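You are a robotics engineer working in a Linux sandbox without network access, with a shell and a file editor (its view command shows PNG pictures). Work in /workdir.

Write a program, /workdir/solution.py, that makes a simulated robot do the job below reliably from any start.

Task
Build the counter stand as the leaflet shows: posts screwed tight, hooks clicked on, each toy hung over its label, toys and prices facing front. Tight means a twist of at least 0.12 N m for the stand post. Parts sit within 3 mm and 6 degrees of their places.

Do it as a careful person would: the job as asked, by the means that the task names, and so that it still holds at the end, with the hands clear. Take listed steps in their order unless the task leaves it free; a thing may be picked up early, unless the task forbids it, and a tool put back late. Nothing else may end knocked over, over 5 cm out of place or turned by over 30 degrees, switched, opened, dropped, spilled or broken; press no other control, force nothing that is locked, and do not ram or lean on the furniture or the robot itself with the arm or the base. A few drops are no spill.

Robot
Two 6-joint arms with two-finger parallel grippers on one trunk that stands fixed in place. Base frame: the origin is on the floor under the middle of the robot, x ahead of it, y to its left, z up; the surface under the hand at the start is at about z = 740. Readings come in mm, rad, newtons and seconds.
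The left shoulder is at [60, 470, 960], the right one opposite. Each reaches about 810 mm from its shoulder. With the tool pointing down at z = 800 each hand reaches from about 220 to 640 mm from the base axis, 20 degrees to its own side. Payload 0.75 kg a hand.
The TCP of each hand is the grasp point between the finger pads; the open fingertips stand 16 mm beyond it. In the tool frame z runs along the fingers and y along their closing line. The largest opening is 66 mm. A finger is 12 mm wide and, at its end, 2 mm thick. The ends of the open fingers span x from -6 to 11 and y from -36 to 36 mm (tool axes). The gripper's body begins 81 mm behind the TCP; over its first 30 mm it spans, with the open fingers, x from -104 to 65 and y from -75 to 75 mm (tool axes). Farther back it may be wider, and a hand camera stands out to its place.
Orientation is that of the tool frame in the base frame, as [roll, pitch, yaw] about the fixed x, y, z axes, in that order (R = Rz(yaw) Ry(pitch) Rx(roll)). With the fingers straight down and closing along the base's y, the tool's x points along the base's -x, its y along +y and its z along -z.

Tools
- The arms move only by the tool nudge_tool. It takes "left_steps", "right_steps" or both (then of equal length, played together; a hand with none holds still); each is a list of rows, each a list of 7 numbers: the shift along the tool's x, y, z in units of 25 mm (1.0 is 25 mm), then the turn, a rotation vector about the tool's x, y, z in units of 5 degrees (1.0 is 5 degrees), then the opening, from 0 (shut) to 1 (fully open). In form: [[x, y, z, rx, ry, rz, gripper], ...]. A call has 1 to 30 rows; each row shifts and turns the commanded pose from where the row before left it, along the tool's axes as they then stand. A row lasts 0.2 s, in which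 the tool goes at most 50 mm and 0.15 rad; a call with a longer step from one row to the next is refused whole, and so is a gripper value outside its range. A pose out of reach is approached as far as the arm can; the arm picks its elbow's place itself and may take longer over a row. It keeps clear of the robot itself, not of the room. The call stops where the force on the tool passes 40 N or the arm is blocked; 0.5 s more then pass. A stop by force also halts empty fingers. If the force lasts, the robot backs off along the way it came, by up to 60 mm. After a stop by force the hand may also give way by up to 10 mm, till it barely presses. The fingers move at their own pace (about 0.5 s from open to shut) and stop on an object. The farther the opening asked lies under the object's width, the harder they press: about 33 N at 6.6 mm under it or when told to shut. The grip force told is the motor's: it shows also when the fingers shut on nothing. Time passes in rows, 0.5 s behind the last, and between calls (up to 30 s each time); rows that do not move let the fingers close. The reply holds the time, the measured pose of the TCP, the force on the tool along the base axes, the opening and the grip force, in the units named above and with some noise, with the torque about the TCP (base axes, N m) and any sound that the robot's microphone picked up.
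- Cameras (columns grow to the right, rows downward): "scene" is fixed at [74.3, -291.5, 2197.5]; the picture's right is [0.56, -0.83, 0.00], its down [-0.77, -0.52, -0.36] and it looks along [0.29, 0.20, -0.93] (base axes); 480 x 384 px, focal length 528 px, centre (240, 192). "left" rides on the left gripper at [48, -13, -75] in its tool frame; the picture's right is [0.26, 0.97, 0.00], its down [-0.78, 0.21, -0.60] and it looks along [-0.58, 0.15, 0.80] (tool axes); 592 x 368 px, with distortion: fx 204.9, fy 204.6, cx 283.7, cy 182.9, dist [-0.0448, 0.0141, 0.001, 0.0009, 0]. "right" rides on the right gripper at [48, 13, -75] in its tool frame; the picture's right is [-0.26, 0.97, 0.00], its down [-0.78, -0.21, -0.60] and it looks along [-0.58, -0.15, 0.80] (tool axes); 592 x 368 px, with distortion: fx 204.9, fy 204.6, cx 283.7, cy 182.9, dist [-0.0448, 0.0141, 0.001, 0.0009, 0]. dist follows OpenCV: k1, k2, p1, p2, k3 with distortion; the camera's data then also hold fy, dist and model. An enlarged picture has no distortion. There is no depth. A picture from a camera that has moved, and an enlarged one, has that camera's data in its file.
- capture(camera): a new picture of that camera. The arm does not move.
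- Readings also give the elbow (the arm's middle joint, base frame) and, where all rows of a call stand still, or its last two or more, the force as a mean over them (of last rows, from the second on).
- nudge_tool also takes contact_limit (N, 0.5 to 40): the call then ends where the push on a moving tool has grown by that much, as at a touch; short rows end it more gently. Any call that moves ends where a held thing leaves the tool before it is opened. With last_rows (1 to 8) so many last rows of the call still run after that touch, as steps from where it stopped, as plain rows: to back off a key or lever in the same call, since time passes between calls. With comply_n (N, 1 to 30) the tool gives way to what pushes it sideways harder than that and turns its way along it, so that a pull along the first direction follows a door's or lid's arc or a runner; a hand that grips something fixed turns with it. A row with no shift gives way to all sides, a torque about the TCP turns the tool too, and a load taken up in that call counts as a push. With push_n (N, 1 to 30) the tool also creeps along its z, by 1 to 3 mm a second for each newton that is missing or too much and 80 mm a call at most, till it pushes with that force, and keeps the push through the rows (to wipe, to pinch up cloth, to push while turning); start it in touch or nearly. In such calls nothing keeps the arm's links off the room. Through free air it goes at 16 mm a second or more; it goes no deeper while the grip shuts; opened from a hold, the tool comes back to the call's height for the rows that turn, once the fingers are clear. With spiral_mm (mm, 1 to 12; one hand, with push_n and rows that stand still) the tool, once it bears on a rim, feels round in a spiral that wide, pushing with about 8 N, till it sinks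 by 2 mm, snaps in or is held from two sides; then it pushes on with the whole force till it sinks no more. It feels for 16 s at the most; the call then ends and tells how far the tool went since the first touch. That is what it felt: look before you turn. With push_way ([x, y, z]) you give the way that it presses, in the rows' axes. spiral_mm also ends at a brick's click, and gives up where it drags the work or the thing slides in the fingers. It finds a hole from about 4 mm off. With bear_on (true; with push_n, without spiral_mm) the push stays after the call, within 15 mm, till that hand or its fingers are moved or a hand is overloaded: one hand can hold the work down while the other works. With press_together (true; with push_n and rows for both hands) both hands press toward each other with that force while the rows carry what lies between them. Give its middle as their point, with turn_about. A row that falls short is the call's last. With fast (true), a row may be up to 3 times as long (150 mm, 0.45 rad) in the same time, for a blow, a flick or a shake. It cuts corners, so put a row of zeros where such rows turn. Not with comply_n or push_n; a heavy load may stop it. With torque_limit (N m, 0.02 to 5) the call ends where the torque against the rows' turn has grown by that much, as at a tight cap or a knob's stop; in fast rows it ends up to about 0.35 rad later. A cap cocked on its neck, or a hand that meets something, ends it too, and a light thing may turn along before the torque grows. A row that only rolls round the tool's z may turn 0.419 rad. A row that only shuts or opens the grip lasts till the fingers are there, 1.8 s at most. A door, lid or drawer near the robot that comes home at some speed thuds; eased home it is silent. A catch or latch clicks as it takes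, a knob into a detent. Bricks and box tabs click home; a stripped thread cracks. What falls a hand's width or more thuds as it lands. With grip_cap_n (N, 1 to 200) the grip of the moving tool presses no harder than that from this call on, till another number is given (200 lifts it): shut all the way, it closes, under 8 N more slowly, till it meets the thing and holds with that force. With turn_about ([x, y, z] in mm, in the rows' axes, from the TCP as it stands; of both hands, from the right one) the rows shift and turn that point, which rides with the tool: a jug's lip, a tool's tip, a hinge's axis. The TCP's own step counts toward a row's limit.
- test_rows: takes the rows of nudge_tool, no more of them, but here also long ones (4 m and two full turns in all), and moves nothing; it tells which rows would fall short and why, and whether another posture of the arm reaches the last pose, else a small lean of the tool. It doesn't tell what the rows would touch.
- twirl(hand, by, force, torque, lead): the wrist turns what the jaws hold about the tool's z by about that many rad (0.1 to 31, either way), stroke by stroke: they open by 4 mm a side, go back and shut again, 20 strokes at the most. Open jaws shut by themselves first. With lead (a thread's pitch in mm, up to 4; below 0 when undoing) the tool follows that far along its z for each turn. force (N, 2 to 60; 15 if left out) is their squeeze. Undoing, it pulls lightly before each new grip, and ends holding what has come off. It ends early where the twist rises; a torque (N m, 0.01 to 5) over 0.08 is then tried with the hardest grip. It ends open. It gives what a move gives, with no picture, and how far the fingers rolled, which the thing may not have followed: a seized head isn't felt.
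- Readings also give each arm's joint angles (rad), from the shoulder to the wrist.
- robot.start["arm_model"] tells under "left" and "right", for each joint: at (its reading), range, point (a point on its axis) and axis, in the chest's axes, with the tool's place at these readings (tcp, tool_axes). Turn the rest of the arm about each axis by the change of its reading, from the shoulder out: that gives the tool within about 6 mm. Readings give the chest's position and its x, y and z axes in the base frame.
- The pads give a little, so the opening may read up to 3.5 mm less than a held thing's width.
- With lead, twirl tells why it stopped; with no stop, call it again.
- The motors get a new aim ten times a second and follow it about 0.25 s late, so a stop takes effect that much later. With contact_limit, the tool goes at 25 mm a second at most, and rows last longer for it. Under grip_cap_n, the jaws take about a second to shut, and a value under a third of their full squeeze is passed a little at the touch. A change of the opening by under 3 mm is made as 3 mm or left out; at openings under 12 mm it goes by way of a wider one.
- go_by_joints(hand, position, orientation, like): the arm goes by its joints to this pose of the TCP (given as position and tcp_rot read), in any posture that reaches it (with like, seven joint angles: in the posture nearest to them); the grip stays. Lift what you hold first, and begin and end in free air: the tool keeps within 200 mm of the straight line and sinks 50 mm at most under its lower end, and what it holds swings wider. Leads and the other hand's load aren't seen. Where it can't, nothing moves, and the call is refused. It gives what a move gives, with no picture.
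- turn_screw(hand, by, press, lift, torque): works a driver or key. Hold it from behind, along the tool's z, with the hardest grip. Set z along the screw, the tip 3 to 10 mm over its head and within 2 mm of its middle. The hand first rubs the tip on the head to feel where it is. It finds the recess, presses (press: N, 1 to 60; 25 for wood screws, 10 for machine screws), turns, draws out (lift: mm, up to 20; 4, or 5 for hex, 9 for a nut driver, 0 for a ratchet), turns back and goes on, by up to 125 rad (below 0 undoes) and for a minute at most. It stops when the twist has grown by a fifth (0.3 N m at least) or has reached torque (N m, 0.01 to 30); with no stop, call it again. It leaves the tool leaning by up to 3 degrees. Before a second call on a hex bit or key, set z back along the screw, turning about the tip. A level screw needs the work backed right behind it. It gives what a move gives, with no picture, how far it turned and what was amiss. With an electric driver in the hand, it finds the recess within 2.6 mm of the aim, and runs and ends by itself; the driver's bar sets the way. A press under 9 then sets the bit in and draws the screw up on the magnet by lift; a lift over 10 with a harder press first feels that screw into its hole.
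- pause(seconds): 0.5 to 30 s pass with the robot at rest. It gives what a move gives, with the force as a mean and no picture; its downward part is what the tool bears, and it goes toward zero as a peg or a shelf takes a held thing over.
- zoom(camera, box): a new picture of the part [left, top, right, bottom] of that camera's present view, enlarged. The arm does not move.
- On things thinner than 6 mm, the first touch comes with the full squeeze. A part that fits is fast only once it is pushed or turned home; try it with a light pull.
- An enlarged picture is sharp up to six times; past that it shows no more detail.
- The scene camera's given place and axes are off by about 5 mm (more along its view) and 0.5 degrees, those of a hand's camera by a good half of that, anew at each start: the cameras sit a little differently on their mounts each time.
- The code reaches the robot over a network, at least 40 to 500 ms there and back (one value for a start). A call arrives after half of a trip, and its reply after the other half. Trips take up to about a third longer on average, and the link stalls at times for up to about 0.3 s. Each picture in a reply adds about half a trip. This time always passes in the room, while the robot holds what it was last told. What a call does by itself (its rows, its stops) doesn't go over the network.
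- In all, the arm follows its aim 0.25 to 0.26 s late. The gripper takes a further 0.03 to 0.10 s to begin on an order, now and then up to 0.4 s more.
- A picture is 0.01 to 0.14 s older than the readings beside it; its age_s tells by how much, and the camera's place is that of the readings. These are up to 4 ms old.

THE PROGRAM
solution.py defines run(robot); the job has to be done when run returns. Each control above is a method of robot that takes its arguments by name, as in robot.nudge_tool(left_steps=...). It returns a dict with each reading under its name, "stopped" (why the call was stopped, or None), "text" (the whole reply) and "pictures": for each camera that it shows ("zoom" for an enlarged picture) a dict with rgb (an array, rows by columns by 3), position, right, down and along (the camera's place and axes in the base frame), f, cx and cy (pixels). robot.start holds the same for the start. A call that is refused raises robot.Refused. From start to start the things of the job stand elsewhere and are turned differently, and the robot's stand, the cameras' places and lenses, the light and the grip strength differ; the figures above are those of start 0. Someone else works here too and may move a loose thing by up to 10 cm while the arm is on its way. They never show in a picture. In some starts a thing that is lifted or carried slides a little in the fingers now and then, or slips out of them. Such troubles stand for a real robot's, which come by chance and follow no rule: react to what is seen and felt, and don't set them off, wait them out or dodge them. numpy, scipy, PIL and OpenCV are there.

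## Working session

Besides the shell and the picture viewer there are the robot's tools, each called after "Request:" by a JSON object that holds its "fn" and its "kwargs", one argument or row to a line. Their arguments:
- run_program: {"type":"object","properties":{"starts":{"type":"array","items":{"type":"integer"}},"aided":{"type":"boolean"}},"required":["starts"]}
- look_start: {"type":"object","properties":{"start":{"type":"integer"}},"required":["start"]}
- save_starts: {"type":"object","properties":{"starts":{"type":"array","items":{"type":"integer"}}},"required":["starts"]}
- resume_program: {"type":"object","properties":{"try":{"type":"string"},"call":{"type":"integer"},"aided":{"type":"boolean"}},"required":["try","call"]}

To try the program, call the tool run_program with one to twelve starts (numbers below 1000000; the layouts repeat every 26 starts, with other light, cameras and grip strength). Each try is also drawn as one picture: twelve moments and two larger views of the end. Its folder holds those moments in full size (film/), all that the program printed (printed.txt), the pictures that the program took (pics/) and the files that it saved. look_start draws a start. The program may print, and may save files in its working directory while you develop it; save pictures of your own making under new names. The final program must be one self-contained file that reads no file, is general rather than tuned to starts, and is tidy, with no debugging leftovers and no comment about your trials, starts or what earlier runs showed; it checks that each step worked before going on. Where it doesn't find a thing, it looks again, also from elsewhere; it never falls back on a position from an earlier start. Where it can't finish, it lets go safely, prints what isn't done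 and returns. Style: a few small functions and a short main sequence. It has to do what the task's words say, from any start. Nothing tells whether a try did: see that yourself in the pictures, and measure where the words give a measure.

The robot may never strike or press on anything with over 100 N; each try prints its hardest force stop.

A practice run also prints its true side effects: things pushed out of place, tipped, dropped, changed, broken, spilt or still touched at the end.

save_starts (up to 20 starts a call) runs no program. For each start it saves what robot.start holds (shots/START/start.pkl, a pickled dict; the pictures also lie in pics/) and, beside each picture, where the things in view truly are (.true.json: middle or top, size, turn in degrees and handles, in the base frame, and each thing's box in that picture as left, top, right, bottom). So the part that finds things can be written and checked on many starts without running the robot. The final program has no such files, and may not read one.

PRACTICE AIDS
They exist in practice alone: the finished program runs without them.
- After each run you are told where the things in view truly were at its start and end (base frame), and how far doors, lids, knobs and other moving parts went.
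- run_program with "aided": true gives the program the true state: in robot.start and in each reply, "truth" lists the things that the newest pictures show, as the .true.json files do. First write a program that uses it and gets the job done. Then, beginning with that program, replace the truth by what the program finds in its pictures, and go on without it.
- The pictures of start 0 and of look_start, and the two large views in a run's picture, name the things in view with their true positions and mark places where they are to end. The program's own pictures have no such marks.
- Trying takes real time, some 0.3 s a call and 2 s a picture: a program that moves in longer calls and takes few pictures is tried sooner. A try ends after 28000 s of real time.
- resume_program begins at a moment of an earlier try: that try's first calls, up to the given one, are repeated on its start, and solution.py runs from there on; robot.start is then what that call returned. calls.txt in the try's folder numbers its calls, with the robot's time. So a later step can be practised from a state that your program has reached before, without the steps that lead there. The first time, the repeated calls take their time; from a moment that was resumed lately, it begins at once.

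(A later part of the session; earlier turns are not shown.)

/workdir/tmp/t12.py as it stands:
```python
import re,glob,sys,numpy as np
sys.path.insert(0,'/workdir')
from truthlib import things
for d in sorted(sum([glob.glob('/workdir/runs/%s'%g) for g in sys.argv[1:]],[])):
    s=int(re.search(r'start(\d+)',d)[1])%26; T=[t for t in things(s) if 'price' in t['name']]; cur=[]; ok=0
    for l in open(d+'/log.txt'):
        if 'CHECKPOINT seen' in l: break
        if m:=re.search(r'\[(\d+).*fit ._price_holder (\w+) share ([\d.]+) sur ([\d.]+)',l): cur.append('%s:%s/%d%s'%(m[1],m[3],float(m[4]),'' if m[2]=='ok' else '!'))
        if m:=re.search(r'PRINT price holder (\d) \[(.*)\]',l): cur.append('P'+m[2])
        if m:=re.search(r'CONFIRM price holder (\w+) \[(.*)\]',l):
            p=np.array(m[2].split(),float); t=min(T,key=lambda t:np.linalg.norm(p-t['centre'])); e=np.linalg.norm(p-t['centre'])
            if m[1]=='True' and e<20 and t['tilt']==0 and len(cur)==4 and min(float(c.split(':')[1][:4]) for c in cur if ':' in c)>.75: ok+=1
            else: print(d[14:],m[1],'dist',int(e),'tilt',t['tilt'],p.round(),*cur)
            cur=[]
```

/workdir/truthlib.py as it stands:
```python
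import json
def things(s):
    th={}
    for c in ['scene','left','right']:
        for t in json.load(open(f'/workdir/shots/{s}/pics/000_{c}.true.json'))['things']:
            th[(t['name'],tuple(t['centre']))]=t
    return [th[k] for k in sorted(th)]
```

```bash
cd /workdir && ./lg 039_start53 '.' 200 512 565; for s in 54 56 59 61 72 76 66 70; do echo == $s; a=$(grep -E "INSTALL bar" runs/039_start$s/log.txt | head -1 | sed -E 's/^\[([0-9]+).*/\1/'); ./lg 039_start$s 'PICK|GRIP|HANDOVER|SEAT|STEP|SITS|MISHAP' 200 $a $((a+110)); done
```

```text
512 move l 6 2.2s tcp [365.6 120.6 957.5] miss [1.5 -1.4 2.3] dq [-0.6 0.9 -8.1 -1.5 1.6 -1.9] F [1.7 -0.5 -0.3] w 17.6
512 SEAT 1.3
514 move l 3 10.0s tcp [40.8 250.4 1121.8] miss [0.9 0.4 1.9] dq [7.6 -9.4 0.8 -4.2 -5.8 7.8] F [-0.9 1.5 0.1] w 17.6
516 move r 4 12.3s tcp [575.1 -12.7 1005.5] miss [0.1 -2.7 -7.3] dq [-3.1 -2.1 17.9 5.5 -6.2 1.5] F [-2.4 -4 -3] w 21.6
517 move l 2 6.2s tcp [439.9 212.5 1020.7] miss [0.5 -1.1 -3.3] dq [-1 10.9 -3.3 -0.8 3.9 -2.5] F [2.7 -0.8 -1.1] w 17.6
519 fit l_bar ok 0.77 sur 2.0 inno [-0.6 -0.7 2.5 0 -0.2 -0.3] at [586.1 35.9 1020.9]
520 fit r_bar ok 0.78 sur 2.0 inno [1.1 1.1 -0.8 0 -0.2 -0.1] at [586.8 35.7 1021.5]
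521 fit s_base ok 0.96 sur 0.3 inno [-0.5 0.9 0.1 0 0 0] at [547.2 32.9 752.5]
522 fit l_bar ok 0.70 sur 1.8 inno [-0.4 -0.7 -0.6 0.2 0 0.2] at [586.3 35.8 1021.3]
522 fit l_post ok 0.74 sur 0.6 inno [0.3 -0.7 0.2 0.1 0.1 0] at [565.5 208.7 862.1]
522 fit l_post FAIL
523 fit s_bar ok 0.77 sur 4.5 inno [-1.6 -0.7 0.7 -0.2 0.1 0.1] at [585.7 37 1021.9]
523 fit s_post ok 0.92 sur 4.0 inno [-0.3 -1.2 -0.2 0.4 -0.2 0] at [564.6 209.3 862.1]
523 fit s_post FAIL
524 fit l_bar ok 0.75 sur 1.2 inno [0.3 -0.3 -0.3 -0.2 0.1 0.1] at [586 37.1 1021.4]
524 fit l_post FAIL
524 fit l_post ok 0.85 sur 4.1 inno [-0.4 -1 -1.4 0.2 0 0] at [611.6 -131.6 861.5]
525 fit s_bar ok 0.72 sur 3.7 inno [1.3 -0.2 -0.1 0.1 0.1 -0.1] at [585.9 36.8 1022.2]
525 fit s_post FAIL
525 fit s_post ok 0.90 sur 1.6 inno [0.6 0 0 0.3 0 0] at [611.6 -132.3 861.5]
526 move r 4 3.1s tcp [575.7 -8.2 981.4] miss [-0.6 0.9 -5.5] dq [0.9 6 3 -0.9 -3.8 1.5] F [-0.2 0.8 -3.4] w 21.6
527 move r 2 1.5s tcp [576.1 -8.3 982.7] miss [-0.2 0.8 -4.3] dq [0.5 6.1 -0.1 0.3 -2.4 1.7] F [1.2 0.9 -3.8] w 21.6
528 move r 2 1.6s tcp [576.2 -8.7 984.3] miss [-0.1 0.4 -2.8] dq [-0.1 4.7 1.9 -8.2 1 6.4] F [1.9 1.1 -4.1] w 21.6
529 move r 2 1.6s tcp [576.4 -8.6 985.1] miss [0.1 0.5 -1.9] dq [-0.1 3.8 -1 -2.4 -0.6 1.1] F [1.4 2.9 -3.7] w 21.6
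530 move r 2 1.6s tcp [575.8 -9.1 982.3] miss [-0.5 -0.1 -4.8] dq [0.3 4.4 4.9 -1.5 -0.5 0.2] F [-0.6 0.3 -3.3] w 21.6
531 fit l_bar ok 0.72 sur 1.4 inno [-0.4 0.1 0.8 0 0.1 0] at [587.2 38.4 996.4]
531 fit l_post ok 0.93 sur 2.5 inno [-0.4 -0.8 -0.7 0.1 0 0] at [564.4 209.1 862.5]
531 fit l_post FAIL
532 fit r_bar ok 0.74 sur 0.5 inno [0.3 0.5 -0.1 0 0 -0.1] at [587 38.7 997.5]
532 fit r_post FAIL
532 fit r_post ok 0.68 sur 0.9 inno [0.5 0.4 -0.3 0 0.1 0] at [611.5 -132.2 861.6]
533 fit s_bar ok 0.80 sur 0.1 inno [0.1 -0.2 0 0 0 0.1] at [586.8 38.8 997.6]
533 fit s_post ok 0.92 sur 0.4 inno [-0.1 0.1 0.1 0.2 0.1 0] at [564.3 209.1 862.5]
533 fit s_post FAIL
534 fit l_bar ok 0.85 sur 0.7 inno [-0.2 -0.4 -0.2 0 -0.1 0.1] at [586.7 38.8 997.5]
534 fit l_post FAIL
534 fit l_post ok 0.85 sur 0.1 inno [0 0.1 -0.1 -0.1 0 0] at [611.5 -132.2 861.5]
535 fit r_bar ok 0.83 sur 0.4 inno [0.1 0.5 -0.1 0 0 0] at [586.8 38.7 997.6]
535 fit r_post FAIL
535 fit r_post ok 0.73 sur 1.0 inno [-0.1 0.1 0.5 -0.2 -0.1 0] at [611.6 -132.2 861.6]
536 fit s_bar ok 0.74 sur 1.3 inno [0.8 0.1 0.1 0 0 0] at [586.8 38.4 997.7]
536 fit s_post FAIL
536 fit s_post ok 0.92 sur 0.7 inno [0 -0.2 -0.1 0.2 0 0] at [611.5 -132.2 861.6]
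537 move r 2 2.8s tcp [576 -9 986.4] miss [0.3 -0.3 -0.7] dq [-0.6 1.3 -0.1 -0.6 0.4 1.2] F [1.2 2.7 -3.7] w 21.6
538 move r 3 2.2s tcp [574.4 -7.9 976.7] miss [-1.3 0.9 9.7] dq [3.9 -9.7 -5.2 0 9.9 -8.9] F [-7.2 -6.8 0.4] w 21.6
539 fit l_bar ok 0.76 sur 0.2 inno [-0.1 0.7 0.2 -0.3 0 0.3] at [586.8 39 991]
539 fit l_post ok 0.80 sur 0.3 inno [-0.4 0.1 -0.1 0 -0.1 0] at [564.2 209.6 862.6]
539 fit l_post ok 0.69 sur 1.3 inno [0.3 1.1 0.5 0.1 0 0.1] at [612.5 -131.5 861.6]
540 fit r_bar ok 0.75 sur 0.7 inno [0.4 -0.3 -0.2 -0.2 -0.1 -0.2] at [586.8 38.9 991.9]
540 fit r_post FAIL
540 fit r_post ok 0.60 sur 1.9 inno [1 -0.3 0 -0.1 0.1 0] at [612.1 -131.6 861.6]
540 STEP 1 ([[-0.6, 0.1, 73.4], [-0.6, -1.4, 72.5]], [0.4, 0.2, -0.2]) [-7.2 -6.8 0.4]
541 move r 8 3.6s tcp [573.9 -8.7 956.2] miss [-2 -0.1 -10.9] dq [1.4 6.5 15.2 -1.3 -5.1 -5.5] F [-1.5 -3 -4.5] w 21.6
542 fit l_bar ok 0.76 sur 0.1 inno [-0.4 0.6 -0.2 0.2 -0.1 -0.3] at [586.4 38.7 968.4]
542 fit l_post ok 0.91 sur 0.1 inno [0.1 -0.3 0 0 0 0] at [564 209.4 862.6]
542 fit l_post ok 0.64 sur 0.8 inno [0.3 0.4 0.3 0.2 0 0] at [612.4 -131.7 861.6]
543 fit r_bar ok 0.71 sur 0.7 inno [0.3 -0.2 0 -0.3 0 -0.2] at [586.3 38.8 969.4]
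543 fit r_post FAIL
543 fit r_post ok 0.64 sur 2.4 inno [1 -0.6 0 0 0.1 0] at [611.7 -131.9 861.6]
543 STEP 1 ([[0.1, -1.3, 45.9], [-0.1, -2.1, 55.0]], [-1.6, -1.5, -0.2]) [-1.5 -3 -4.5]
544 move r 8 3.5s tcp [573.6 -8.2 946.1] miss [-2.4 0.2 -20.9] dq [0.5 13.7 20.1 10.4 -20.7 -8.3] F [3.1 2.1 -10.6] w 21.6
545 fit l_bar ok 0.75 sur 0.6 inno [0.6 0 0.8 0.9 0.4 -0.5] at [586.2 38.3 958.4]
545 fit l_post ok 0.89 sur 0.0 inno [-0.1 -0.1 -0.1 0 0 0] at [563.9 209.4 862.6]
545 fit l_post ok 0.67 sur 0.5 inno [0.2 0.4 0 0 -0.1 0] at [612 -131.7 861.6]
546 fit r_bar ok 0.75 sur 0.3 inno [0 0.1 -0.2 -0.1 0.1 0] at [586 38.6 959.3]
546 fit r_post FAIL
546 fit r_post ok 0.59 sur 1.0 inno [0.6 -0.4 0 0 0 0] at [611.5 -131.9 861.6]
546 STEP 1 ([[0.2, -1.4, 36.5], [0.1, -2.7, 44.1]], [-2.2, -1.3, -0.2]) [3.1 2.1 -10.6]
547 move r 4 2.4s tcp [574.6 -8.2 946.2] miss [-0.8 -0.7 -22.6] dq [-0.1 26.5 8.7 5.4 -6.1 12.7] F [0.5 0.8 -10.4] w 21.6
548 move r 6 2.6s tcp [576 -7.7 946.6] miss [0 -0.2 -43.2] dq [1.4 63.7 -1.4 11.8 4.4 10.7] F [1.8 5.9 -12.9] w 21.8
549 move r 7 2.7s tcp [576.4 -7.6 946.5] miss [0.2 -0.7 -55.3] dq [-0.9 74.9 8.8 10.7 -2.4 24.2] F [4.9 8.9 -14.2] w 21.2
550 fit s_base ok 0.96 sur 0.1 inno [0.1 0.3 -0.1 -0.1 0 -0.1] at [547.2 33 752.5]
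551 fit l_bar FAIL 0.09 sur 1.2 inno [0.9 -0.1 0.1 0 0 0.1] at [590.9 39.5 952.7]
551 fit l_post ok 0.57 sur 0.3 inno [-0.2 -0.4 -0.2 0 0 0] at [564.2 209.3 862.5]
551 fit l_post FAIL
552 fit s_bar FAIL 0.49 sur 14.8 inno [-0.9 0 0.8 1.3 0.5 -0.8] at [590.9 39.5 952.7]
552 fit s_post ok 0.70 sur 1.0 inno [0 0.2 0.1 0.2 0.1 0] at [564.4 209.3 862.6]
552 fit s_post FAIL
553 fit l_bar FAIL 0.34 sur 2.5 inno [-0.1 0.6 -0.2 -0.3 0.4 0] at [590.9 39.5 952.7]
553 fit l_post FAIL
553 fit l_post ok 0.75 sur 0.8 inno [0.1 0.1 0.1 -0.2 -0.1 0] at [611.5 -132 861.6]
554 fit s_bar FAIL 0.39 sur 2.1 inno [0.1 -0.6 -0.6 -0.4 0.1 -0.2] at [590.9 39.5 952.7]
554 fit s_post FAIL
554 fit s_post ok 0.91 sur 0.6 inno [0.1 -0.2 -0.1 0.2 -0.1 0] at [611.5 -132 861.6]
555 move r 8 3.6s tcp [571.2 -8.3 949] miss [-4.2 -0.2 -37.9] dq [3.5 29.5 27.6 34.5 -24.8 -0.7] F [-0.4 -1 -16.1] w 20.5
556 move r 5 2.2s tcp [571.5 -8.2 949.1] miss [-3.9 -0.3 -38.1] dq [2.9 30.2 26.9 34.4 -25.1 -1] F [-0.4 -0.6 -16.7] w 20.5
557 move r 5 2.2s tcp [571.8 -8.5 949] miss [-3.6 -0.5 -38.2] dq [2.2 29.8 26.7 36.6 -27 -3] F [-2 -1.2 -16.4] w 20.5
558 move r 5 2.2s tcp [571.8 -8.5 949] miss [-3.6 -0.6 -38.2] dq [2.2 30.2 27.1 33.7 -25.6 -0.5] F [0 2 -17.2] w 20.5
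559 move r 5 2.1s tcp [571.8 -8.5 949.1] miss [-3.6 -0.6 -38.1] dq [2.2 30 27.2 33.8 -25.7 -0.7] F [0.3 0.7 -18.3] w 20.5
559 MISHAP the right hand is held up [66.1, 20.5]
560 move l 2 5.6s tcp [39.7 251.8 1120.9] miss [-0.4 1.6 0.7] dq [-1.6 -7.7 3.3 -0.7 -0.9 5.9] F [-0.1 0.4 -0.1] w 66.1
561 TEXT ['stopped in row 10 (right hand): the arm was blocked; the commanded pose is now the measured one']
563 TEXT ['stopped in row 9 (right hand): the arm was blocked; the commanded pose is now the measured one']
564 fit s_base FAIL 0.51 sur 3.7 inno [-0.6 -7.1 -0.1 0 0.1 0] at [547.2 33 752.5]
565 fit l_base FAIL 0.45 sur 3.2 inno [3.6 -6 -1.7 -0.2 0 0.1] at [547.2 33 752.5]
== 54
532 SITS post ([[0.7, 0.9, -0.6]], [-0.0, 0.2, -1.2])
532 PICK bar 1 0 0 129 18.5 10 [-172 1.5 44.23] [0 -0.64 -0.77]
540 GRIP bar 20.0 19.5 32.6
541 SEAT inf
541 HANDOVER bar 6.7 [17 18 19 19 19 19 20 20 20 21 21 21.] [-3.5 -19.25 11] [0 1 0.]
554 GRIP bar 22.0 21.4 33.5
556 SEAT 0.7
583 STEP 1 ([[-0.2, -1.3, 73.3], [-0.2, 0.8, 75.3]], [0.6, -0.3, 0.4]) [-2.4 1.6 1.2]
586 STEP 1 ([[-1.0, -2.1, 54.2], [-1.0, -2.2, 54.5]], [-1.8, -0.1, -0.0]) [-2 0.7 -5.3]
589 STEP 1 ([[-1.7, -1.8, 50.4], [-1.7, -2.3, 50.4]], [-1.8, 0.0, -0.1]) [-2.7 2.3 -5.1]
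610 STEP 1 ([[-0.0, -1.1, 75.0], [-0.0, 1.1, 76.4]], [0.9, -0.2, 0.4]) [-5 3.8 3.4]
613 STEP 1 ([[-3.3, -2.8, 49.4], [-3.3, -1.6, 46.5]], [-2.1, 0.5, 0.2]) [-2.5 2 -5.3]
616 STEP 1 ([[-3.2, -2.5, 46.1], [-3.3, -1.2, 40.5]], [-1.8, 0.9, 0.2]) [-0.2 0.3 -5.6]
629 MISHAP the left hand is held up [20.8, 65.7]
638 SEAT 0.6
== 56
555 SITS post ([[0.9, 0.4, 0.7]], [0.2, 0.6, -0.1])
555 PICK bar 1 0 0 30 5.2 122 [2.48 -11.75 20.85] [-0.62 0 -0.79]
562 GRIP bar 3.5 3.5 32.8
563 SEAT 2.2
567 SEAT inf
567 HANDOVER bar 8.1 [19 19 20 20 22 22 23 23 23 23 23 24.] [-38.5 -19.25 11] [0 1 0.]
582 GRIP bar 22.0 21.4 33.0
584 SEAT 0.7
613 STEP 1 ([[-0.0, -1.3, 68.8], [-0.0, -1.2, 71.8]], [0.5, -0.5, 0.0]) [-1.5 2.3 0.2]
616 STEP 1 ([[-0.6, -1.8, 53.7], [-0.7, -1.5, 48.3]], [-1.2, 0.9, 0.1]) [-3 3 -4.]
619 STEP 1 ([[0.1, -2.8, 42.9], [-0.0, -2.6, 33.2]], [-1.9, 1.6, 0.1]) [2.5 -4.2 -11.9]
632 MISHAP the left hand is held up [20.3, 65.5]
641 SEAT 0.7
643 MISHAP stopped in row 6 (left hand): the held thing left the tool; the commanded pose is now the measured one [0.0, 65.5]
== 59
539 SITS post ([[1.4, 1.0, -0.5]], [0.3, 0.4, -0.4])
539 PICK bar 1 0 0 8 9.4 110 [-41.62 -11.75 21.18] [0.34 0 -0.94]
547 GRIP bar 3.5 3.5 31.7
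548 SEAT inf
548 HANDOVER bar 6.6 [17 18 19 19 22 21 21 24 24 24 24 24.] [3.5 -19.25 11] [0 1 0.]
561 GRIP bar 22.0 21.7 32.5
563 SEAT 0.6
593 STEP 1 ([[1.0, -1.1, 64.4], [0.9, -0.1, 71.9]], [0.5, -1.2, 0.2]) [-4.2 2.3 -1.6]
596 STEP 1 ([[0.3, -2.1, 55.3], [0.3, -0.1, 54.8]], [-0.6, 0.1, 0.3]) [-0.8 1.4 -4.5]
599 STEP 1 ([[-1.3, -1.3, 48.9], [-1.3, -2.6, 47.6]], [-1.1, 0.2, -0.2]) [2.7 -2.6 -6.6]
618 STEP 1 ([[0.2, -1.3, 63.6], [0.2, -0.7, 66.7]], [-0.2, -0.5, 0.1]) [-2.4 1.5 -1.5]
621 STEP 1 ([[-1.2, -1.2, 54.4], [-1.2, -1.5, 52.7]], [-1.2, 0.3, -0.1]) [-0.7 -0.2 -5.1]
624 STEP 1 ([[-1.8, -0.0, 51.9], [-1.8, -1.9, 48.7]], [-1.3, 0.5, -0.3]) [0.2 -0.6 -5.8]
644 STEP 1 ([[0.5, -1.4, 64.0], [0.4, -0.3, 71.1]], [0.5, -1.2, 0.2]) [-4.8 3.6 -1.4]
647 STEP 1 ([[-1.0, -1.2, 56.3], [-1.0, -1.2, 52.9]], [-1.0, 0.6, 0.0]) [-1.7 1 -4.8]
== 61
541 SITS post ([[0.9, 1.6, -1.1]], [0.2, 0.3, 0.8])
541 PICK bar 0 0 0 9 9.7 97 [-45.5 -11.75 20.5] [0 0 -1.]
552 GRIP bar 3.5 3.6 31.2
553 SEAT inf
553 HANDOVER bar 7.1 [18 18 19 19 20 20 20 20 21 21 23 23.] [1.43 -19.9 11] [-0.57 0.82 0]
566 GRIP bar 22.0 21.6 30.6
568 SEAT 1.1
596 STEP 1 ([[-0.4, 0.4, 73.0], [-0.4, 0.9, 72.1]], [1.0, 0.1, 0.1]) [-9.1 -7.2 1.6]
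599 STEP 1 ([[0.9, 0.3, 49.8], [0.9, -0.6, 55.4]], [-0.7, -0.9, -0.1]) [-4.8 -2.7 -4]
602 STEP 1 ([[1.3, -1.1, 32.2], [1.2, -1.6, 39.9]], [-1.3, -1.3, -0.1]) [0.7 1.2 -11.4]
615 MISHAP the right hand is held up [66.0, 21.6]
623 SEAT 1.1
643 MISHAP the bar does not show in the fingers [66.0, 14.0]
== 72
635 SITS post ([[0.6, 1.2, -0.8]], [0.6, 0.3, 0.6])
635 PICK bar 0 0 0 9 10.2 97 [-45.5 -11.75 20.5] [0 0 -1.]
644 GRIP bar 3.5 3.6 33.1
645 SEAT inf
645 HANDOVER bar 7.7 [18 19 20 21 21 20 20 21 24 24 24 24.] [1.43 -19.9 11] [-0.57 0.82 0]
659 GRIP bar 22.0 21.6 33.2
661 SEAT 1.7
691 STEP 1 ([[0.2, -1.0, 72.3], [0.2, -1.3, 71.3]], [-0.0, 0.2, -0.1]) [-5.7 -3.7 -2.7]
694 STEP 1 ([[1.5, 3.6, 49.9], [1.4, -1.8, 52.7]], [-1.0, -0.5, -0.9]) [-3.6 -2.7 -3.3]
697 STEP 1 ([[0.7, -1.9, 30.2], [0.7, -3.1, 36.8]], [-1.2, -1.1, -0.2]) [5.3 4.9 -13.6]
710 MISHAP the right hand is held up [65.9, 21.6]
715 SEAT 1.5
741 STEP 1 ([[0.2, 1.9, 77.1], [0.2, -0.1, 74.4]], [1.3, 0.4, -0.3]) [-4.3 -4.2 -0.1]
744 STEP 1 ([[1.0, -1.1, 54.0], [1.0, -1.4, 58.8]], [0.4, -0.8, -0.0]) [-3 -3 -4.5]
== 76
462 SITS post ([[1.1, 0.8, -0.3]], [0.3, 0.2, 0.3])
462 PICK bar 0 0 0 23 2.2 117 [-2.48 -11.75 20.85] [0.62 0 -0.79]
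473 GRIP bar 3.5 3.5 32.5
474 SEAT 0.2
499 STEP 1 ([[0.7, 2.2, 80.8], [-0.0, -2.3, 58.9]], [0.7, 3.6, -0.8]) [0.2 0.3 0.7]
502 STEP 1 ([[-0.3, -2.7, 62.3], [-0.5, -2.4, 51.1]], [0.1, 1.9, 0.0]) [1.9 -1.5 -3.4]
505 STEP 1 ([[-0.6, -3.2, 53.9], [-0.6, -1.9, 48.7]], [-0.1, 0.9, 0.2]) [3.2 -2.7 -4.7]
526 STEP 1 ([[-0.0, -2.3, 66.7], [-0.0, -1.5, 63.3]], [0.5, 0.6, 0.1]) [-3.9 2.2 -1.5]
529 STEP 1 ([[-0.5, -2.8, 58.2], [-0.5, -2.0, 54.1]], [-0.3, 0.7, 0.1]) [0.3 -0.5 -5.1]
532 STEP 1 ([[-0.8, -2.7, 53.0], [-0.8, -2.7, 50.1]], [-0.0, 0.5, 0.0]) [-3 1.2 -6]
555 STEP 1 ([[0.3, -2.7, 62.4], [0.1, -1.9, 73.6]], [0.5, -1.9, 0.1]) [-0.6 1.1 1]
558 STEP 1 ([[0.1, -2.8, 52.1], [0.1, -2.2, 57.5]], [-0.1, -0.9, 0.1]) [-0.1 -0.3 -5.1]
561 STEP 1 ([[0.0, -2.9, 49.7], [0.0, -2.9, 53.7]], [-0.1, -0.7, -0.0]) [-1.9 1.1 -6.2]
564 MISHAP the bar jams [3.5, 65.9]
567 SEAT 0.3
== 66
646 SITS post ([[1.5, 1.0, -0.3]], [0.4, 0.3, 0.1])
646 PICK bar 1 0 0 8 9.6 116 [-41.62 -11.75 21.18] [0.34 0 -0.94]
654 GRIP bar 3.5 3.6 32.9
655 SEAT inf
655 HANDOVER bar 6.9 [18 19 20 19 22 22 24 24 24 24 24 24.] [3.5 -19.25 11] [0 1 0.]
670 GRIP bar 22.0 21.6 33.2
672 SEAT 0.9
695 STEP 1 ([[-0.1, -2.5, 61.2], [-0.1, -1.8, 59.1]], [-0.3, 0.4, 0.1]) [-0.6 -0.9 -2.2]
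698 STEP 2 ([[0.2, -2.6, 29.6], [0.2, -1.6, 27.9]], [-1.0, 0.3, 0.2]) [-3.4 3.6 -2.7]
701 STEP 3 ([[-0.1, -2.6, 1.6], [-0.1, -2.1, -0.2]], [-0.3, 0.3, 0.1]) [-2.6 2.6 -1.3]
705 SITS bar ([[-0.5, -1.4, 1.0], [-0.5, -2.2, -0.1]], [-0.6, 0.2, -0.1])
705 PICK hook 1 0 0 98 10.0 148 [3.64 -26.5 20.58] [-0.38 0 -0.92]
714 GRIP hook 3.0 2.5 33.1
715 SEAT inf
715 HANDOVER hook 8.2 [19 19 19 19 19 20 20 20 20 21 24 24.] [-10.5 -81.3 18.5] [1 0 -0.]
730 GRIP hook 2.7 1.4 33.3
732 SEAT 0.2
750 STEP 1 ([[-0.8, -0.5, 1.2]], [0.7, 2.2, -0.3]) [1.3 -0.7 -0.1]
754 SITS hook ([[-0.5, 0.2, 1.2]], [1.5, 1.9, 0.1])
== 70
552 SITS post ([[0.8, 0.5, 0.6]], [0.4, 0.6, 0.8])
552 PICK bar 1 0 0 30 1.9 103 [2.48 -11.75 20.85] [-0.62 0 -0.79]
559 GRIP bar 3.5 3.6 32.5
560 SEAT 0.5
581 STEP 1 ([[-0.1, -1.6, 68.3], [-0.1, -0.5, 64.8]], [0.6, 0.6, 0.2]) [2.7 1.2 -1.5]
584 STEP 1 ([[-0.5, -1.2, 57.0], [-0.5, -2.6, 57.0]], [-0.2, 0.0, -0.2]) [2.8 1.8 -3.5]
587 STEP 1 ([[-1.1, -0.9, 55.9], [-1.1, -2.0, 57.0]], [0.3, -0.2, -0.2]) [2.6 2.2 -4.2]
590 STEP 2 ([[-0.6, -0.8, 35.0], [-0.6, -2.4, 34.2]], [0.7, 0.1, -0.3]) [-0.7 0.9 -2]
593 STEP 2 ([[-0.3, -1.5, 25.6], [-0.3, -2.5, 27.1]], [0.2, -0.3, -0.2]) [-1.2 1.4 -6]
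596 STEP 2 ([[0.3, -1.6, 22.0], [0.3, -2.5, 23.7]], [0.2, -0.3, -0.2]) [2.4 3.7 -6.5]
599 STEP 3 ([[-0.2, -1.1, 5.8], [-0.2, -2.0, 4.0]], [0.2, 0.3, -0.1]) [1.1 0.3 -1.4]
602 STEP 3 ([[-1.1, -1.7, 1.3], [-1.1, -1.7, 0.1]], [-0.5, 0.2, -0.0]) [2.9 1.7 -1]
606 SITS bar ([[-1.3, -1.2, -0.9], [-1.3, -1.5, -0.4]], [-0.7, -0.1, -0.1])
606 PICK hook 1 0 0 115 6.8 81 [6.72 -33.5 18.52] [-0.71 0 -0.71]
619 GRIP hook 3.0 2.5 33.2
620 SEAT 1.3
639 STEP 1 ([[0.3, -0.0, 1.8]], [-0.1, -0.9, -0.6]) [3.1 1.8 2.7]
643 SITS hook ([[0.4, 0.0, 1.7]], [1.6, -1.4, 0.2])
655 PICK hook 1 0 0 100 3.2 156 [3.87 -29.96 21.15] [-0.36 0.34 -0.87]
```

```bash
cd /workdir && cat src/20* src/30*
```

```text
# --------------------------------------------------------------------------------------------------------- shapes

PALE, WARM, ANY = (0.09, 0.58), (0.55, 9), (0.15, 9)


class Shape:
    """Convex solids with printed outlines (`marks`) on them. `clear` solids are in the way but don't show.

    `downs` are those of its directions that may point down while it rests on the table, and `tint` is the range
    in which its colour differs from the table's. In so many `turns` about its z it looks the same.
    """

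    def __init__(self, solids, marks=(), clear=(), downs=(-Z,), tint=PALE, turns=1):
        hulls = [ConvexHull(corners) for corners in [*solids, *clear]]
        edges = [(hull.points[np.delete(corners, k)], hull.equations[[face, other], :3], number < len(solids))
                 for number, hull in enumerate(hulls) for face, corners in enumerate(hull.simplices)
                 for k, other in enumerate(hull.neighbors[face])
                 if other > face and hull.equations[face, :3] @ hull.equations[other, :3] < 0.9995]
        edges += [(corners[[k - 1, k]], [normal, normal / 2], True)
                  for corners, normal in marks for k in range(len(corners))]
        self.ends, self.normals, self.shows = (np.array(column) for column in zip(*edges))
        self.sharp = (self.normals[:, 0] * self.normals[:, 1]).sum(1) < 0.8
        planes = [np.unique(hull.equations.round(4), axis=0) for hull in hulls]
        self.planes, self.opaque = np.vstack(planes), len(solids)
        self.first = np.cumsum([0] + [len(some) for some in planes[:-1]])
        self.low, self.high = self.ends.min((0, 1)), self.ends.max((0, 1))
        self.middle, self.radius = (self.low + self.high) / 2, norm(self.high - self.low) / 2
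        self.turns = pose(turn=np.arange(turns)[:, None] * 2 * np.pi / turns * Z)
        self.tint, self.rests = tint, inv(facing(self.middle, -np.array(downs), [0.001, 1, 0.001]))
        self.rests[:, 2, 3] -= apply(self.rests, np.vstack(self.ends))[..., 2].min(1)

    def distance(self, points):
        """Lower bound of each point's distance from the shape, negative inside."""
        return np.maximum.reduceat(self.planes[:, :3] @ points.T + self.planes[:, 3:], self.first).min(0)

    def hides(self, points, eye, grown):
        """Which points the shape, grown by so many mm, hides from the eye."""
        slope = (eye - points) @ self.planes[:, :3].T + 1e-9
        cut = (grown - points @ self.planes[:, :3].T - self.planes[:, 3]) / slope
        enters = np.maximum.reduceat(np.where(slope < 0, cut, 0), self.first, 1).clip(0)
        leaves = np.minimum.reduceat(np.where(slope > 0, cut, 1), self.first, 1).clip(None, 1)
        return (enters < leaves)[:, :self.opaque].any(1)

    def outline(self, eye, count):
        """Points spread evenly over the edges that the eye sees, and the edges' directions there."""
        faces = np.einsum("ijk,ik->ij", self.normals, eye - self.ends[:, 0]) > 0
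        start, end = self.ends[self.shows & faces.any(1) & (self.sharp | ~faces.all(1))].swapaxes(0, 1)
        length = norm(unit(start - eye) - unit(end - eye), axis=1) + 1e-9
        total = np.cumsum(length)
        along = (np.arange(count) + 0.5) / count * total[-1]
        edge = np.searchsorted(total, along)
        points = start[edge] + (end - start)[edge] * ((total[edge] - along) / length[edge])[:, None]
        seen = ~self.hides(points, eye, -0.12)
        return points[seen], unit(end - start)[edge[seen]]

    def mismatch(self, one, other):
        """The angle between two poses, leaving out turns that make no difference."""
        return norm(turn_of(inv(one @ self.turns) @ other), axis=1).min()

    def balls(self, step):
        """Small balls (x, y, z, radius) that stand for the shape when it is carried past other things."""
        edges = [np.linspace(start, end, 2 + int(2 * norm(end - start) / step)) for start, end in self.ends]
        grid = box(*(np.linspace(low, high, 3 + 2 * int((high - low) / step / 5))
                     for low, high in zip(self.low, self.high)))
        points = np.vstack([*edges, grid[self.distance(grid) < 0]])
        kept = np.unique((points / step).round(), axis=0, return_index=True)[1]
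        return np.c_[points[kept], np.full(len(kept), step / 3)]


def box(xs, ys, zs):
    return np.array(list(itertools.product(xs, ys, zs)), float)


def both(value):
    return -value, value


def lathe(profile, x=0.0, y=0.0, sides=20):
    angles = np.arange(sides) * 2 * np.pi / sides
    return np.array([(x + r * np.cos(angle), y + r * np.sin(angle), z) for r, z in profile for angle in angles])


def prism(outline, axis, *levels):
    return np.vstack([np.insert(np.array(outline, float), axis, level, 1) for level in levels])


def rod(start, end, radius):
    way = np.subtract(end, start)
    return apply(facing(start, way, X), lathe([(radius, 0), (radius, norm(way))], sides=12))


def oblong(us, vs, radius=0.0):
    """Outline of a rectangle, with rounded corners if a radius is given."""
    centres = box(np.subtract(us, both(radius)), np.subtract(vs, both(radius)), [0])[[3, 1, 0, 2], :2]
    return [centre + radius * np.array([np.cos(angle), np.sin(angle)]) for k, centre in enumerate(centres)
            for angle in (k + np.linspace(0, 1, 4 if radius else 1)) * np.pi / 2]


SLOTS = (-127.5, -42.5, 42.5, 127.5)
STUDS = both(172.0)
BASE = Shape([box(both(192), both(68), (0, 12)), *(lathe([(4, 11), (4, 24), (3, 25)], x, 42) for x in STUDS)],
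             [(prism(oblong((x - 33, x + 33), (-60, -24)), 2, 12), Z) for x in SLOTS], tint=ANY)
POST = Shape([lathe([(14, 0), (14, 15.5), (10, 19)]), lathe([(10, 19), (10, 142)]),
              lathe([(6, 142), (6, 211), (3, 220)])], downs=[-Z, (1, 0, 0.03)], turns=18)
BAR = Shape([box(both(180), (-13.5, -10), (0, 22)), *(lathe([(10, 0), (10, 50)], x) for x in STUDS),
             *(prism([(x + s * 13.5, 22), (x + s * 16, 25), (x + s * 18, 25), (x + s * 19, 22)], 1, -13.5, -10)
               for x in SLOTS for s in both(1))],
            [*((lathe([(6.3, z)], x), way) for x in STUDS for z, way in ((0, -Z), (50, Z))),
             *((prism(oblong((x - 10.5, x + 10.5), (2, 18)), 1, -13.5), -Y) for x in SLOTS)], downs=[-Z, -Y, Y])
HEADER = Shape([box(both(162), both(2), (0, 60)), *(lathe([(10, 0), (10, 29), (7, 32)], x) for x in STUDS)],
               downs=[-Z, (0, 1, 0.1)], tint=WARM, turns=2)
HOOK = Shape([prism([(-5.3, 3), (-2.3, 3), (-2.3, -17), (-4.7, -20), (-5.3, -20)], 0, -12, 12),
              prism([(5.3, 3), (2.3, 3), (2.3, -12), (4.7, -15), (5.3, -15)], 0, -12, 12),
              box(both(12), both(5.3), (0, 3)),
              rod((0, -5.3, -15.7), (0, -67.3, -15.7), 1.5), rod((0, -67.3, -15.7), (0, -76.3, -10.7), 1.5),
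              rod((0, -4.3, -0.8), (0, -14.3, 11.8), 1.5), rod((0, -14.3, 11.8), (0, -80, 11.8), 1.5),
              prism([(-8, 9), (8, 9), (8, 24), (6, 28), (-6, 28), (-8, 24)], 1, -82.7, -80)],
             downs=[(0, -0.04, -1), (-1, -0.05, 0), (1, -0.05, 0), (0, 0.22, 1)])
CARD = Shape([prism(oblong(both(36), both(56), 5), 1, -0.8, 0.8)],
             [(prism(oblong(both(13), (38, 47), 3.4), 1, 0.8 * side), side * Y) for side in both(1)],
             [prism(oblong(both(23), (-42, 16), 9), 1, -21.2, -0.8)], [-Y, Y, -Z], ANY)
PRICE = Shape([box(both(26), both(5.5), (0, 26))], downs=[-Z, Y])
POST_RACK = Shape([box(both(65), both(30), (0, 14)), *(lathe([(4, 13), (4, 26)], x) for x in both(38))],
                  tint=WARM, turns=2)
HOOK_RACK = Shape([box(both(92), both(37), (0, 8)), box(both(92), (20.3, 23.8), (7, 41.5))], tint=WARM)
CARD_RACK = Shape([box(both(86), both(49), (0, 10)),
                   *(box(both(86), (y + 1.3 * side, y + 7 * side), (9, 20)) for y in both(32) for side in both(1))],
                  tint=WARM, turns=2)
RACKS = POST_RACK, HOOK_RACK, CARD_RACK
STOWED = {(POST_RACK, POST): pose(box(both(38), [0], [14])),
          (HOOK_RACK, HOOK): pose(box((-69, -23, 23, 69), [22], [41.5]), 3 * DEG * X)}
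EASEL = pose(2 * Z, -31 * DEG * X)
LEAFLET = Shape([prism([(0, 2), (200, 2), (155, 260)], 0, -211, 211)],
                [(apply(EASEL, prism(oblong((x, x + 80.8), zs), 1, 0)), -EASEL[:3, 1])
                 for x in (-202, -40.4, 121.2) for zs in ((7, 138), (138, 269))], tint=ANY)

FINGER_SECTIONS = [(15, (-1, 8.5), (-0.5, 1.4)), (-28, (-16, 18), (3, 19.3)), (-47, (-33, 25), (3.6, 23)),
                   (-80, (-25, 17), (4, 23))]
FINGERS = [Shape([np.vstack([box(xs, side * np.array(ys), [z]) for z, xs, ys in pair])
                  for pair in itertools.pairwise(FINGER_SECTIONS)]) for side in both(1)]
FINGERTIPS = Shape([np.vstack([box(xs, side * (33 + np.array(ys)), [z]) for z, xs, ys in FINGER_SECTIONS[:2]])
                    for side in both(1)])
KNUCKLES = Shape([box((-33, 25), (36 * side, 56 * side), (-80, -28)) for side in both(1)])
PALM = Shape([box((-32, 22), both(75), (-105, -78)), box((20, 65), both(27), (-115, -71)),
              box((-104, -30), both(25), (-135, -92)), box((-40, 22), both(27), (-215, -100))])
FOREARM = Shape([box(both(25), both(32), (-320, 15))])
UPPER_ARM = Shape([box(both(25), both(35), (-20, 320)), box((0, 85), both(35), (275, 325))])
TRUNK = [Shape([box((-500, 183), both(620), (760, 836))]), Shape([box((-245, -165), both(45), (830, 1700))]),
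         *(Shape([box((-60, 140), (y - 85, y + 85), (830, 990))]) for y in both(470))]
UNEXPLORED = Shape([], clear=[box((180, 1000), both(900), (600, TABLE))])
TABLE_TOP = Shape([box((-500, 1500), both(1500), (600, TABLE))])
WALLS = [Shape([box((915, 1500), both(1500), (600, 1800))]), Shape([box((100, 1500), (-1500, -630), (600, 1800))])]
FURNITURE = [(shape, np.eye(4)) for shape in (TABLE_TOP, *TRUNK, *WALLS)]
# ----------------------------------------------------------------------------------------- where things are believed

class Belief:
    """One Kalman filter over the small errors of all frames."""

    def __init__(self):
        self.frames, self.cov = [], np.zeros((0, 0))

    def update(self, jacobian, weight, pull):
        """Takes in a measurement of `jacobian @ errors`, given as an information matrix and vector."""
        shared = self.cov @ jacobian.T
        gain = shared @ inv(np.eye(6) + weight @ jacobian @ shared)
        self.cov -= gain @ weight @ shared.T
        self.cov = (self.cov + self.cov.T) / 2
        for frame, step in zip(self.frames, screw((gain @ pull).reshape(-1, 6))):
            frame.local = frame.local @ step


class Frame:
    """A pose that hangs on a parent frame (None: the room) by an uncertain transform and a known joint."""

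    def __init__(self, belief, parent, local, cov):
        self.belief, self.parent, self.local, self.joint = belief, parent, local, np.eye(4)
        self.rows = slice(len(belief.cov), len(belief.cov) + 6)
        belief.frames.append(self)
        belief.cov = np.pad(belief.cov, (0, 6))
        self.loosen(cov)

    @property
    def pose(self):
        return (self.parent.pose @ self.local if self.parent else self.local) @ self.joint

    def jacobian(self):
        result = self.parent.jacobian() if self.parent else np.zeros((6, len(self.belief.cov)))
        result[:, self.rows] = adjoint(self.pose @ self.joint.T)
        return result

    def seen_from(self, other):
        """The pose in the other frame, its covariance in its own axes, and its Jacobian by all errors."""
        own = self.pose
        jacobian = adjoint(inv(own)) @ (self.jacobian() - (other.jacobian() if other else 0))
        return inv(other.pose) @ own if other else own, jacobian @ self.belief.cov @ jacobian.T, jacobian

    def loosen(self, cov, axes=None):
        """Adds uncertainty, given in the frame's own axes or in those of a pose in the room."""
        change = np.eye(6) if axes is None else adjoint(inv(self.pose) @ axes)
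        self.belief.cov[self.rows, self.rows] += change @ cov @ change.T

    def fade(self, kept):
        self.belief.cov[self.rows] *= kept
        self.belief.cov[:, self.rows] *= kept

    def put(self, parent, local, cov, axes=None):
        """Forgets all about this frame and starts anew."""
        self.parent, self.local = parent, local
        self.fade(0)
        self.loosen(cov, axes)

    def relabel(self, turn):
        """Turns the frame's own axes."""
        change, cov, self.local = adjoint(inv(turn)), self.belief.cov, self.local @ turn
        cov[self.rows] = change @ cov[self.rows]
        cov[:, self.rows] = cov[:, self.rows] @ change.T

    def hang_on(self, parent):
        """Makes the frame move with another one from now on."""
        self.local, cov, jacobian = self.seen_from(parent)
        self.parent, shared = parent, jacobian @ self.belief.cov
        shared[:, self.rows] = cov
        self.belief.cov[self.rows], self.belief.cov[:, self.rows] = shared, shared.T


class Body(Frame):
    """A thing on the table. It counts as an obstacle only while it is `known` where it is."""
    spread, propped, looks, home = 12.0, 0.0, np.zeros((4, 1)), np.eye(4)

    def __init__(self, belief, name, shape):
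        super().__init__(belief, None, np.eye(4), scatter(0, 0))
        self.name, self.shape, self.known = name, shape, False

    @property
    def middle(self):
        return apply(self.pose, self.shape.middle)

    def read_print(self, picture, placed, screens):
        """Takes in what is printed on the body, where that matters."""

    def doubt(self, placed, eye):
        """Covariance, in its own axes, of a pose at which the body was glimpsed resting on the table."""
        middle, slant = apply(placed, self.shape.middle), self.propped / self.shape.radius / DEG
        cov = scatter((self.spread, self.spread, 0.1), (slant + 0.03, slant + 0.03, 4 / self.shape.radius / DEG))
        cov[:3, :3] += np.outer(unit(eye - middle), unit(eye - middle)) * self.propped ** 2
        change = adjoint(inv(placed) @ pose(middle))
        return change @ cov @ change.T
```

```bash
cd /workdir && ./lg 039_start55 'move|MISHAP|TEXT|ASTRAY' 220 | head -60; python tmp/t12.py '039_*' | tail -30; grep -hE "BADBODY|MISSING|CRASH" runs/039_*/log.txt | head
```

```text
1 move l 7 2.4s tcp [341.3 241.3 1104.8] miss [-0.2 0.5 4.8] dq [0.6 -11.5 -2.2 0.3 -4.1 0.5] F [0.6 0 -0.4] w 66.0
3 move l 2 4.6s tcp [40 250.4 1121.9] miss [0 0.4 1.9] dq [-1.1 -4.4 -3.2 1.1 0.6 -3.1] F [0.7 -0.7 1.3] w 66.0
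5 move r 2 4.6s tcp [40.1 -250.3 1121.3] miss [0.1 -0.3 1.3] dq [-1.4 -2.7 -2.4 1.3 1 -2] F [1.4 0.3 1] w 66.0
7 MISHAP the right arm is not where it was sent [66.0, 66.0]
10 TEXT ['right hand out of reach, approached as far as the arm can: row 1 (row 1: joint 5 at its end (1 is at the shoulder); short by 9.0 mm and 0.052 rad)']
12 move r 2 3.6s tcp [40.1 -251 1121.4] miss [0.1 -1 1.4] dq [3.6 -4.6 -1.3 -4.1 2.3 4.9] F [0.8 1.3 1.3] w 66.0
13 move r 2 4.7s tcp [-4.9 197.4 888.1] miss [2.4 0.1 -1.3] dq [-3.5 2.4 -1.6 -1.1 2.2 -2.7] F [0.6 -3.1 -0.2] w 66.0
29 move r 2 8.9s tcp [41.8 -248.1 1120.4] miss [1.8 1.9 0.4] dq [-7.5 6.6 -6.3 -1.5 0.9 1.4] F [0.7 0.9 0.2] w 66.0
30 move l 2 4.4s tcp [448.6 269.4 1059] miss [1.3 1.4 -3] dq [4.3 6.8 -0.1 0 0.9 4.8] F [-1.4 0 -1.8] w 66.0
32 move l 2 5.3s tcp [417.8 88.4 1050.5] miss [-0.8 0.2 2.2] dq [-1 -2.4 -3.3 0.2 4.5 -1.7] F [-1.7 2.5 -1] w 66.0
34 move r 4 2.0s tcp [41.9 -247.5 1137.9] miss [0.3 0.6 -2.6] dq [-2.3 5.2 5 0.8 -1.2 -1.1] F [0 -0.1 -2] w 66.0
36 move l 2 4.2s tcp [359.6 228.2 1090.8] miss [-0.8 -1.9 0.3] dq [-5.8 2.8 -4.3 1.2 3.3 -2.8] F [1.5 -0.9 1.6] w 66.0
38 move l 2 4.5s tcp [241.7 166.8 1046.9] miss [-0.3 0.6 -1] dq [1.7 -3.1 3.9 -4.4 -5.4 -0.7] F [-0.7 -0.6 0.8] w 66.0
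40 move l 3 4.7s tcp [366.9 357.6 1071.9] miss [-0.4 -0.4 -0.1] dq [-1.9 -3.3 4.1 0.3 -4.9 4.4] F [0 -1 0.7] w 66.0
43 move l 2 4.6s tcp [40 250.8 1118.5] miss [-0.1 0.8 -1.5] dq [-3.1 0.5 4.6 2.9 1.3 -4.4] F [0.4 1.8 -2.4] w 66.0
44 move r 2 5.6s tcp [406.9 -15.7 1100.4] miss [1.5 -0.6 -1.7] dq [-3.3 0.6 5.6 3.8 -6.4 -0.1] F [-0.1 0.8 -0.6] w 66.0
46 move r 2 3.0s tcp [290 75.1 1066.2] miss [-0.7 -0.7 3.3] dq [0 -2.9 -6.4 4.1 7.6 -1.1] F [-2 -7.3 -2.9] w 66.0
48 move r 2 4.9s tcp [350 -93.5 1047.3] miss [-0.4 1 -1.4] dq [4.1 3.3 -1.2 -10.1 -1.8 9.8] F [0.5 -0.1 -1.3] w 66.0
52 move r 2 9.6s tcp [41 -250 1120.3] miss [1 -0.1 0.3] dq [-7.1 -1.4 0 3 -0.2 -5.1] F [-0.6 -1.2 -0.1] w 66.0
53 MISHAP the right arm is not where it was sent [66.0, 66.0]
56 move l 4 3.5s tcp [41.7 250.8 1138.1] miss [0.8 0.6 -1.8] dq [3.4 -0.8 7 0 -1.4 7.2] F [-0.6 1 -3.2] w 66.0
57 MISHAP no clear way for the right arm [66.0, 66.0]
58 MISHAP no clear way for the right arm [66.0, 66.0]
59 TEXT ['the right upper arm leant on something, up to 45 N', 'hardest press of base, trunk or arm so far: 45 N', 'stopped in row 23 (right hand): the arm was blocked (upper arm on something outside); the commanded pose
60 TEXT ['hardest press of base, trunk or arm so far: 45 N']
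61 TEXT ['hardest press of base, trunk or arm so far: 45 N']
62 TEXT ['hardest press of base, trunk or arm so far: 45 N']
62 move r 4 11.8s tcp [38.6 -249.1 1117.7] miss [-1.5 0.9 -2.3] dq [2 8.2 1.5 4.7 0.1 -2.4] F [-0.7 1.1 -0.4] w 66.0
039_start54 False dist 7 tilt 0 [ 559. -411.  752.] P0.35 122:0.68/3 P0.35 124:0.73/22
039_start56 True dist 4 tilt 0 [ 350. -408.  753.] P0.71 126:0.86/8 P0.35 129:0.73/4
039_start56 False dist 4 tilt 0 [227.  20. 754.] P0.73 132:0.72/17 134:0.97/6
039_start61 False dist 6 tilt 0 [ 480. -444.  753.] 123:0.95/1 P0.35 125:0.93/0
039_start66 True dist 4 tilt 0 [ 396. -382.  753.] P0.56 121:0.82/12 123:0.51/2! P0.6 125:0.81/3
[152 334s c31] MISSING []
[155 353s c31] BADBODY display hook [536.0, -225.0, 769.0] hook [-1. -1. -4.] tilt 5 9 dyaw -3
[155 353s c31] MISSING []
[156 350s c30] BADBODY pink toy card [309.0, 528.0, 751.0] toy card [-4. -1.  8.] tilt 90 0 dyaw 1
[156 350s c30] MISSING []
[165 390s c37] MISSING []
[165 378s c38] BADBODY display hook [540.0, -296.0, 782.0] hook [-3. -5. -1.] tilt 3 21 dyaw 0
[165 378s c38] MISSING []
[272 598s c76] BADBODY pink toy card [349.0, 543.0, 766.0] toy card [ 72.  12. -13.] tilt 90 0 dyaw 34
[272 598s c76] MISSING ['toy card']
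```

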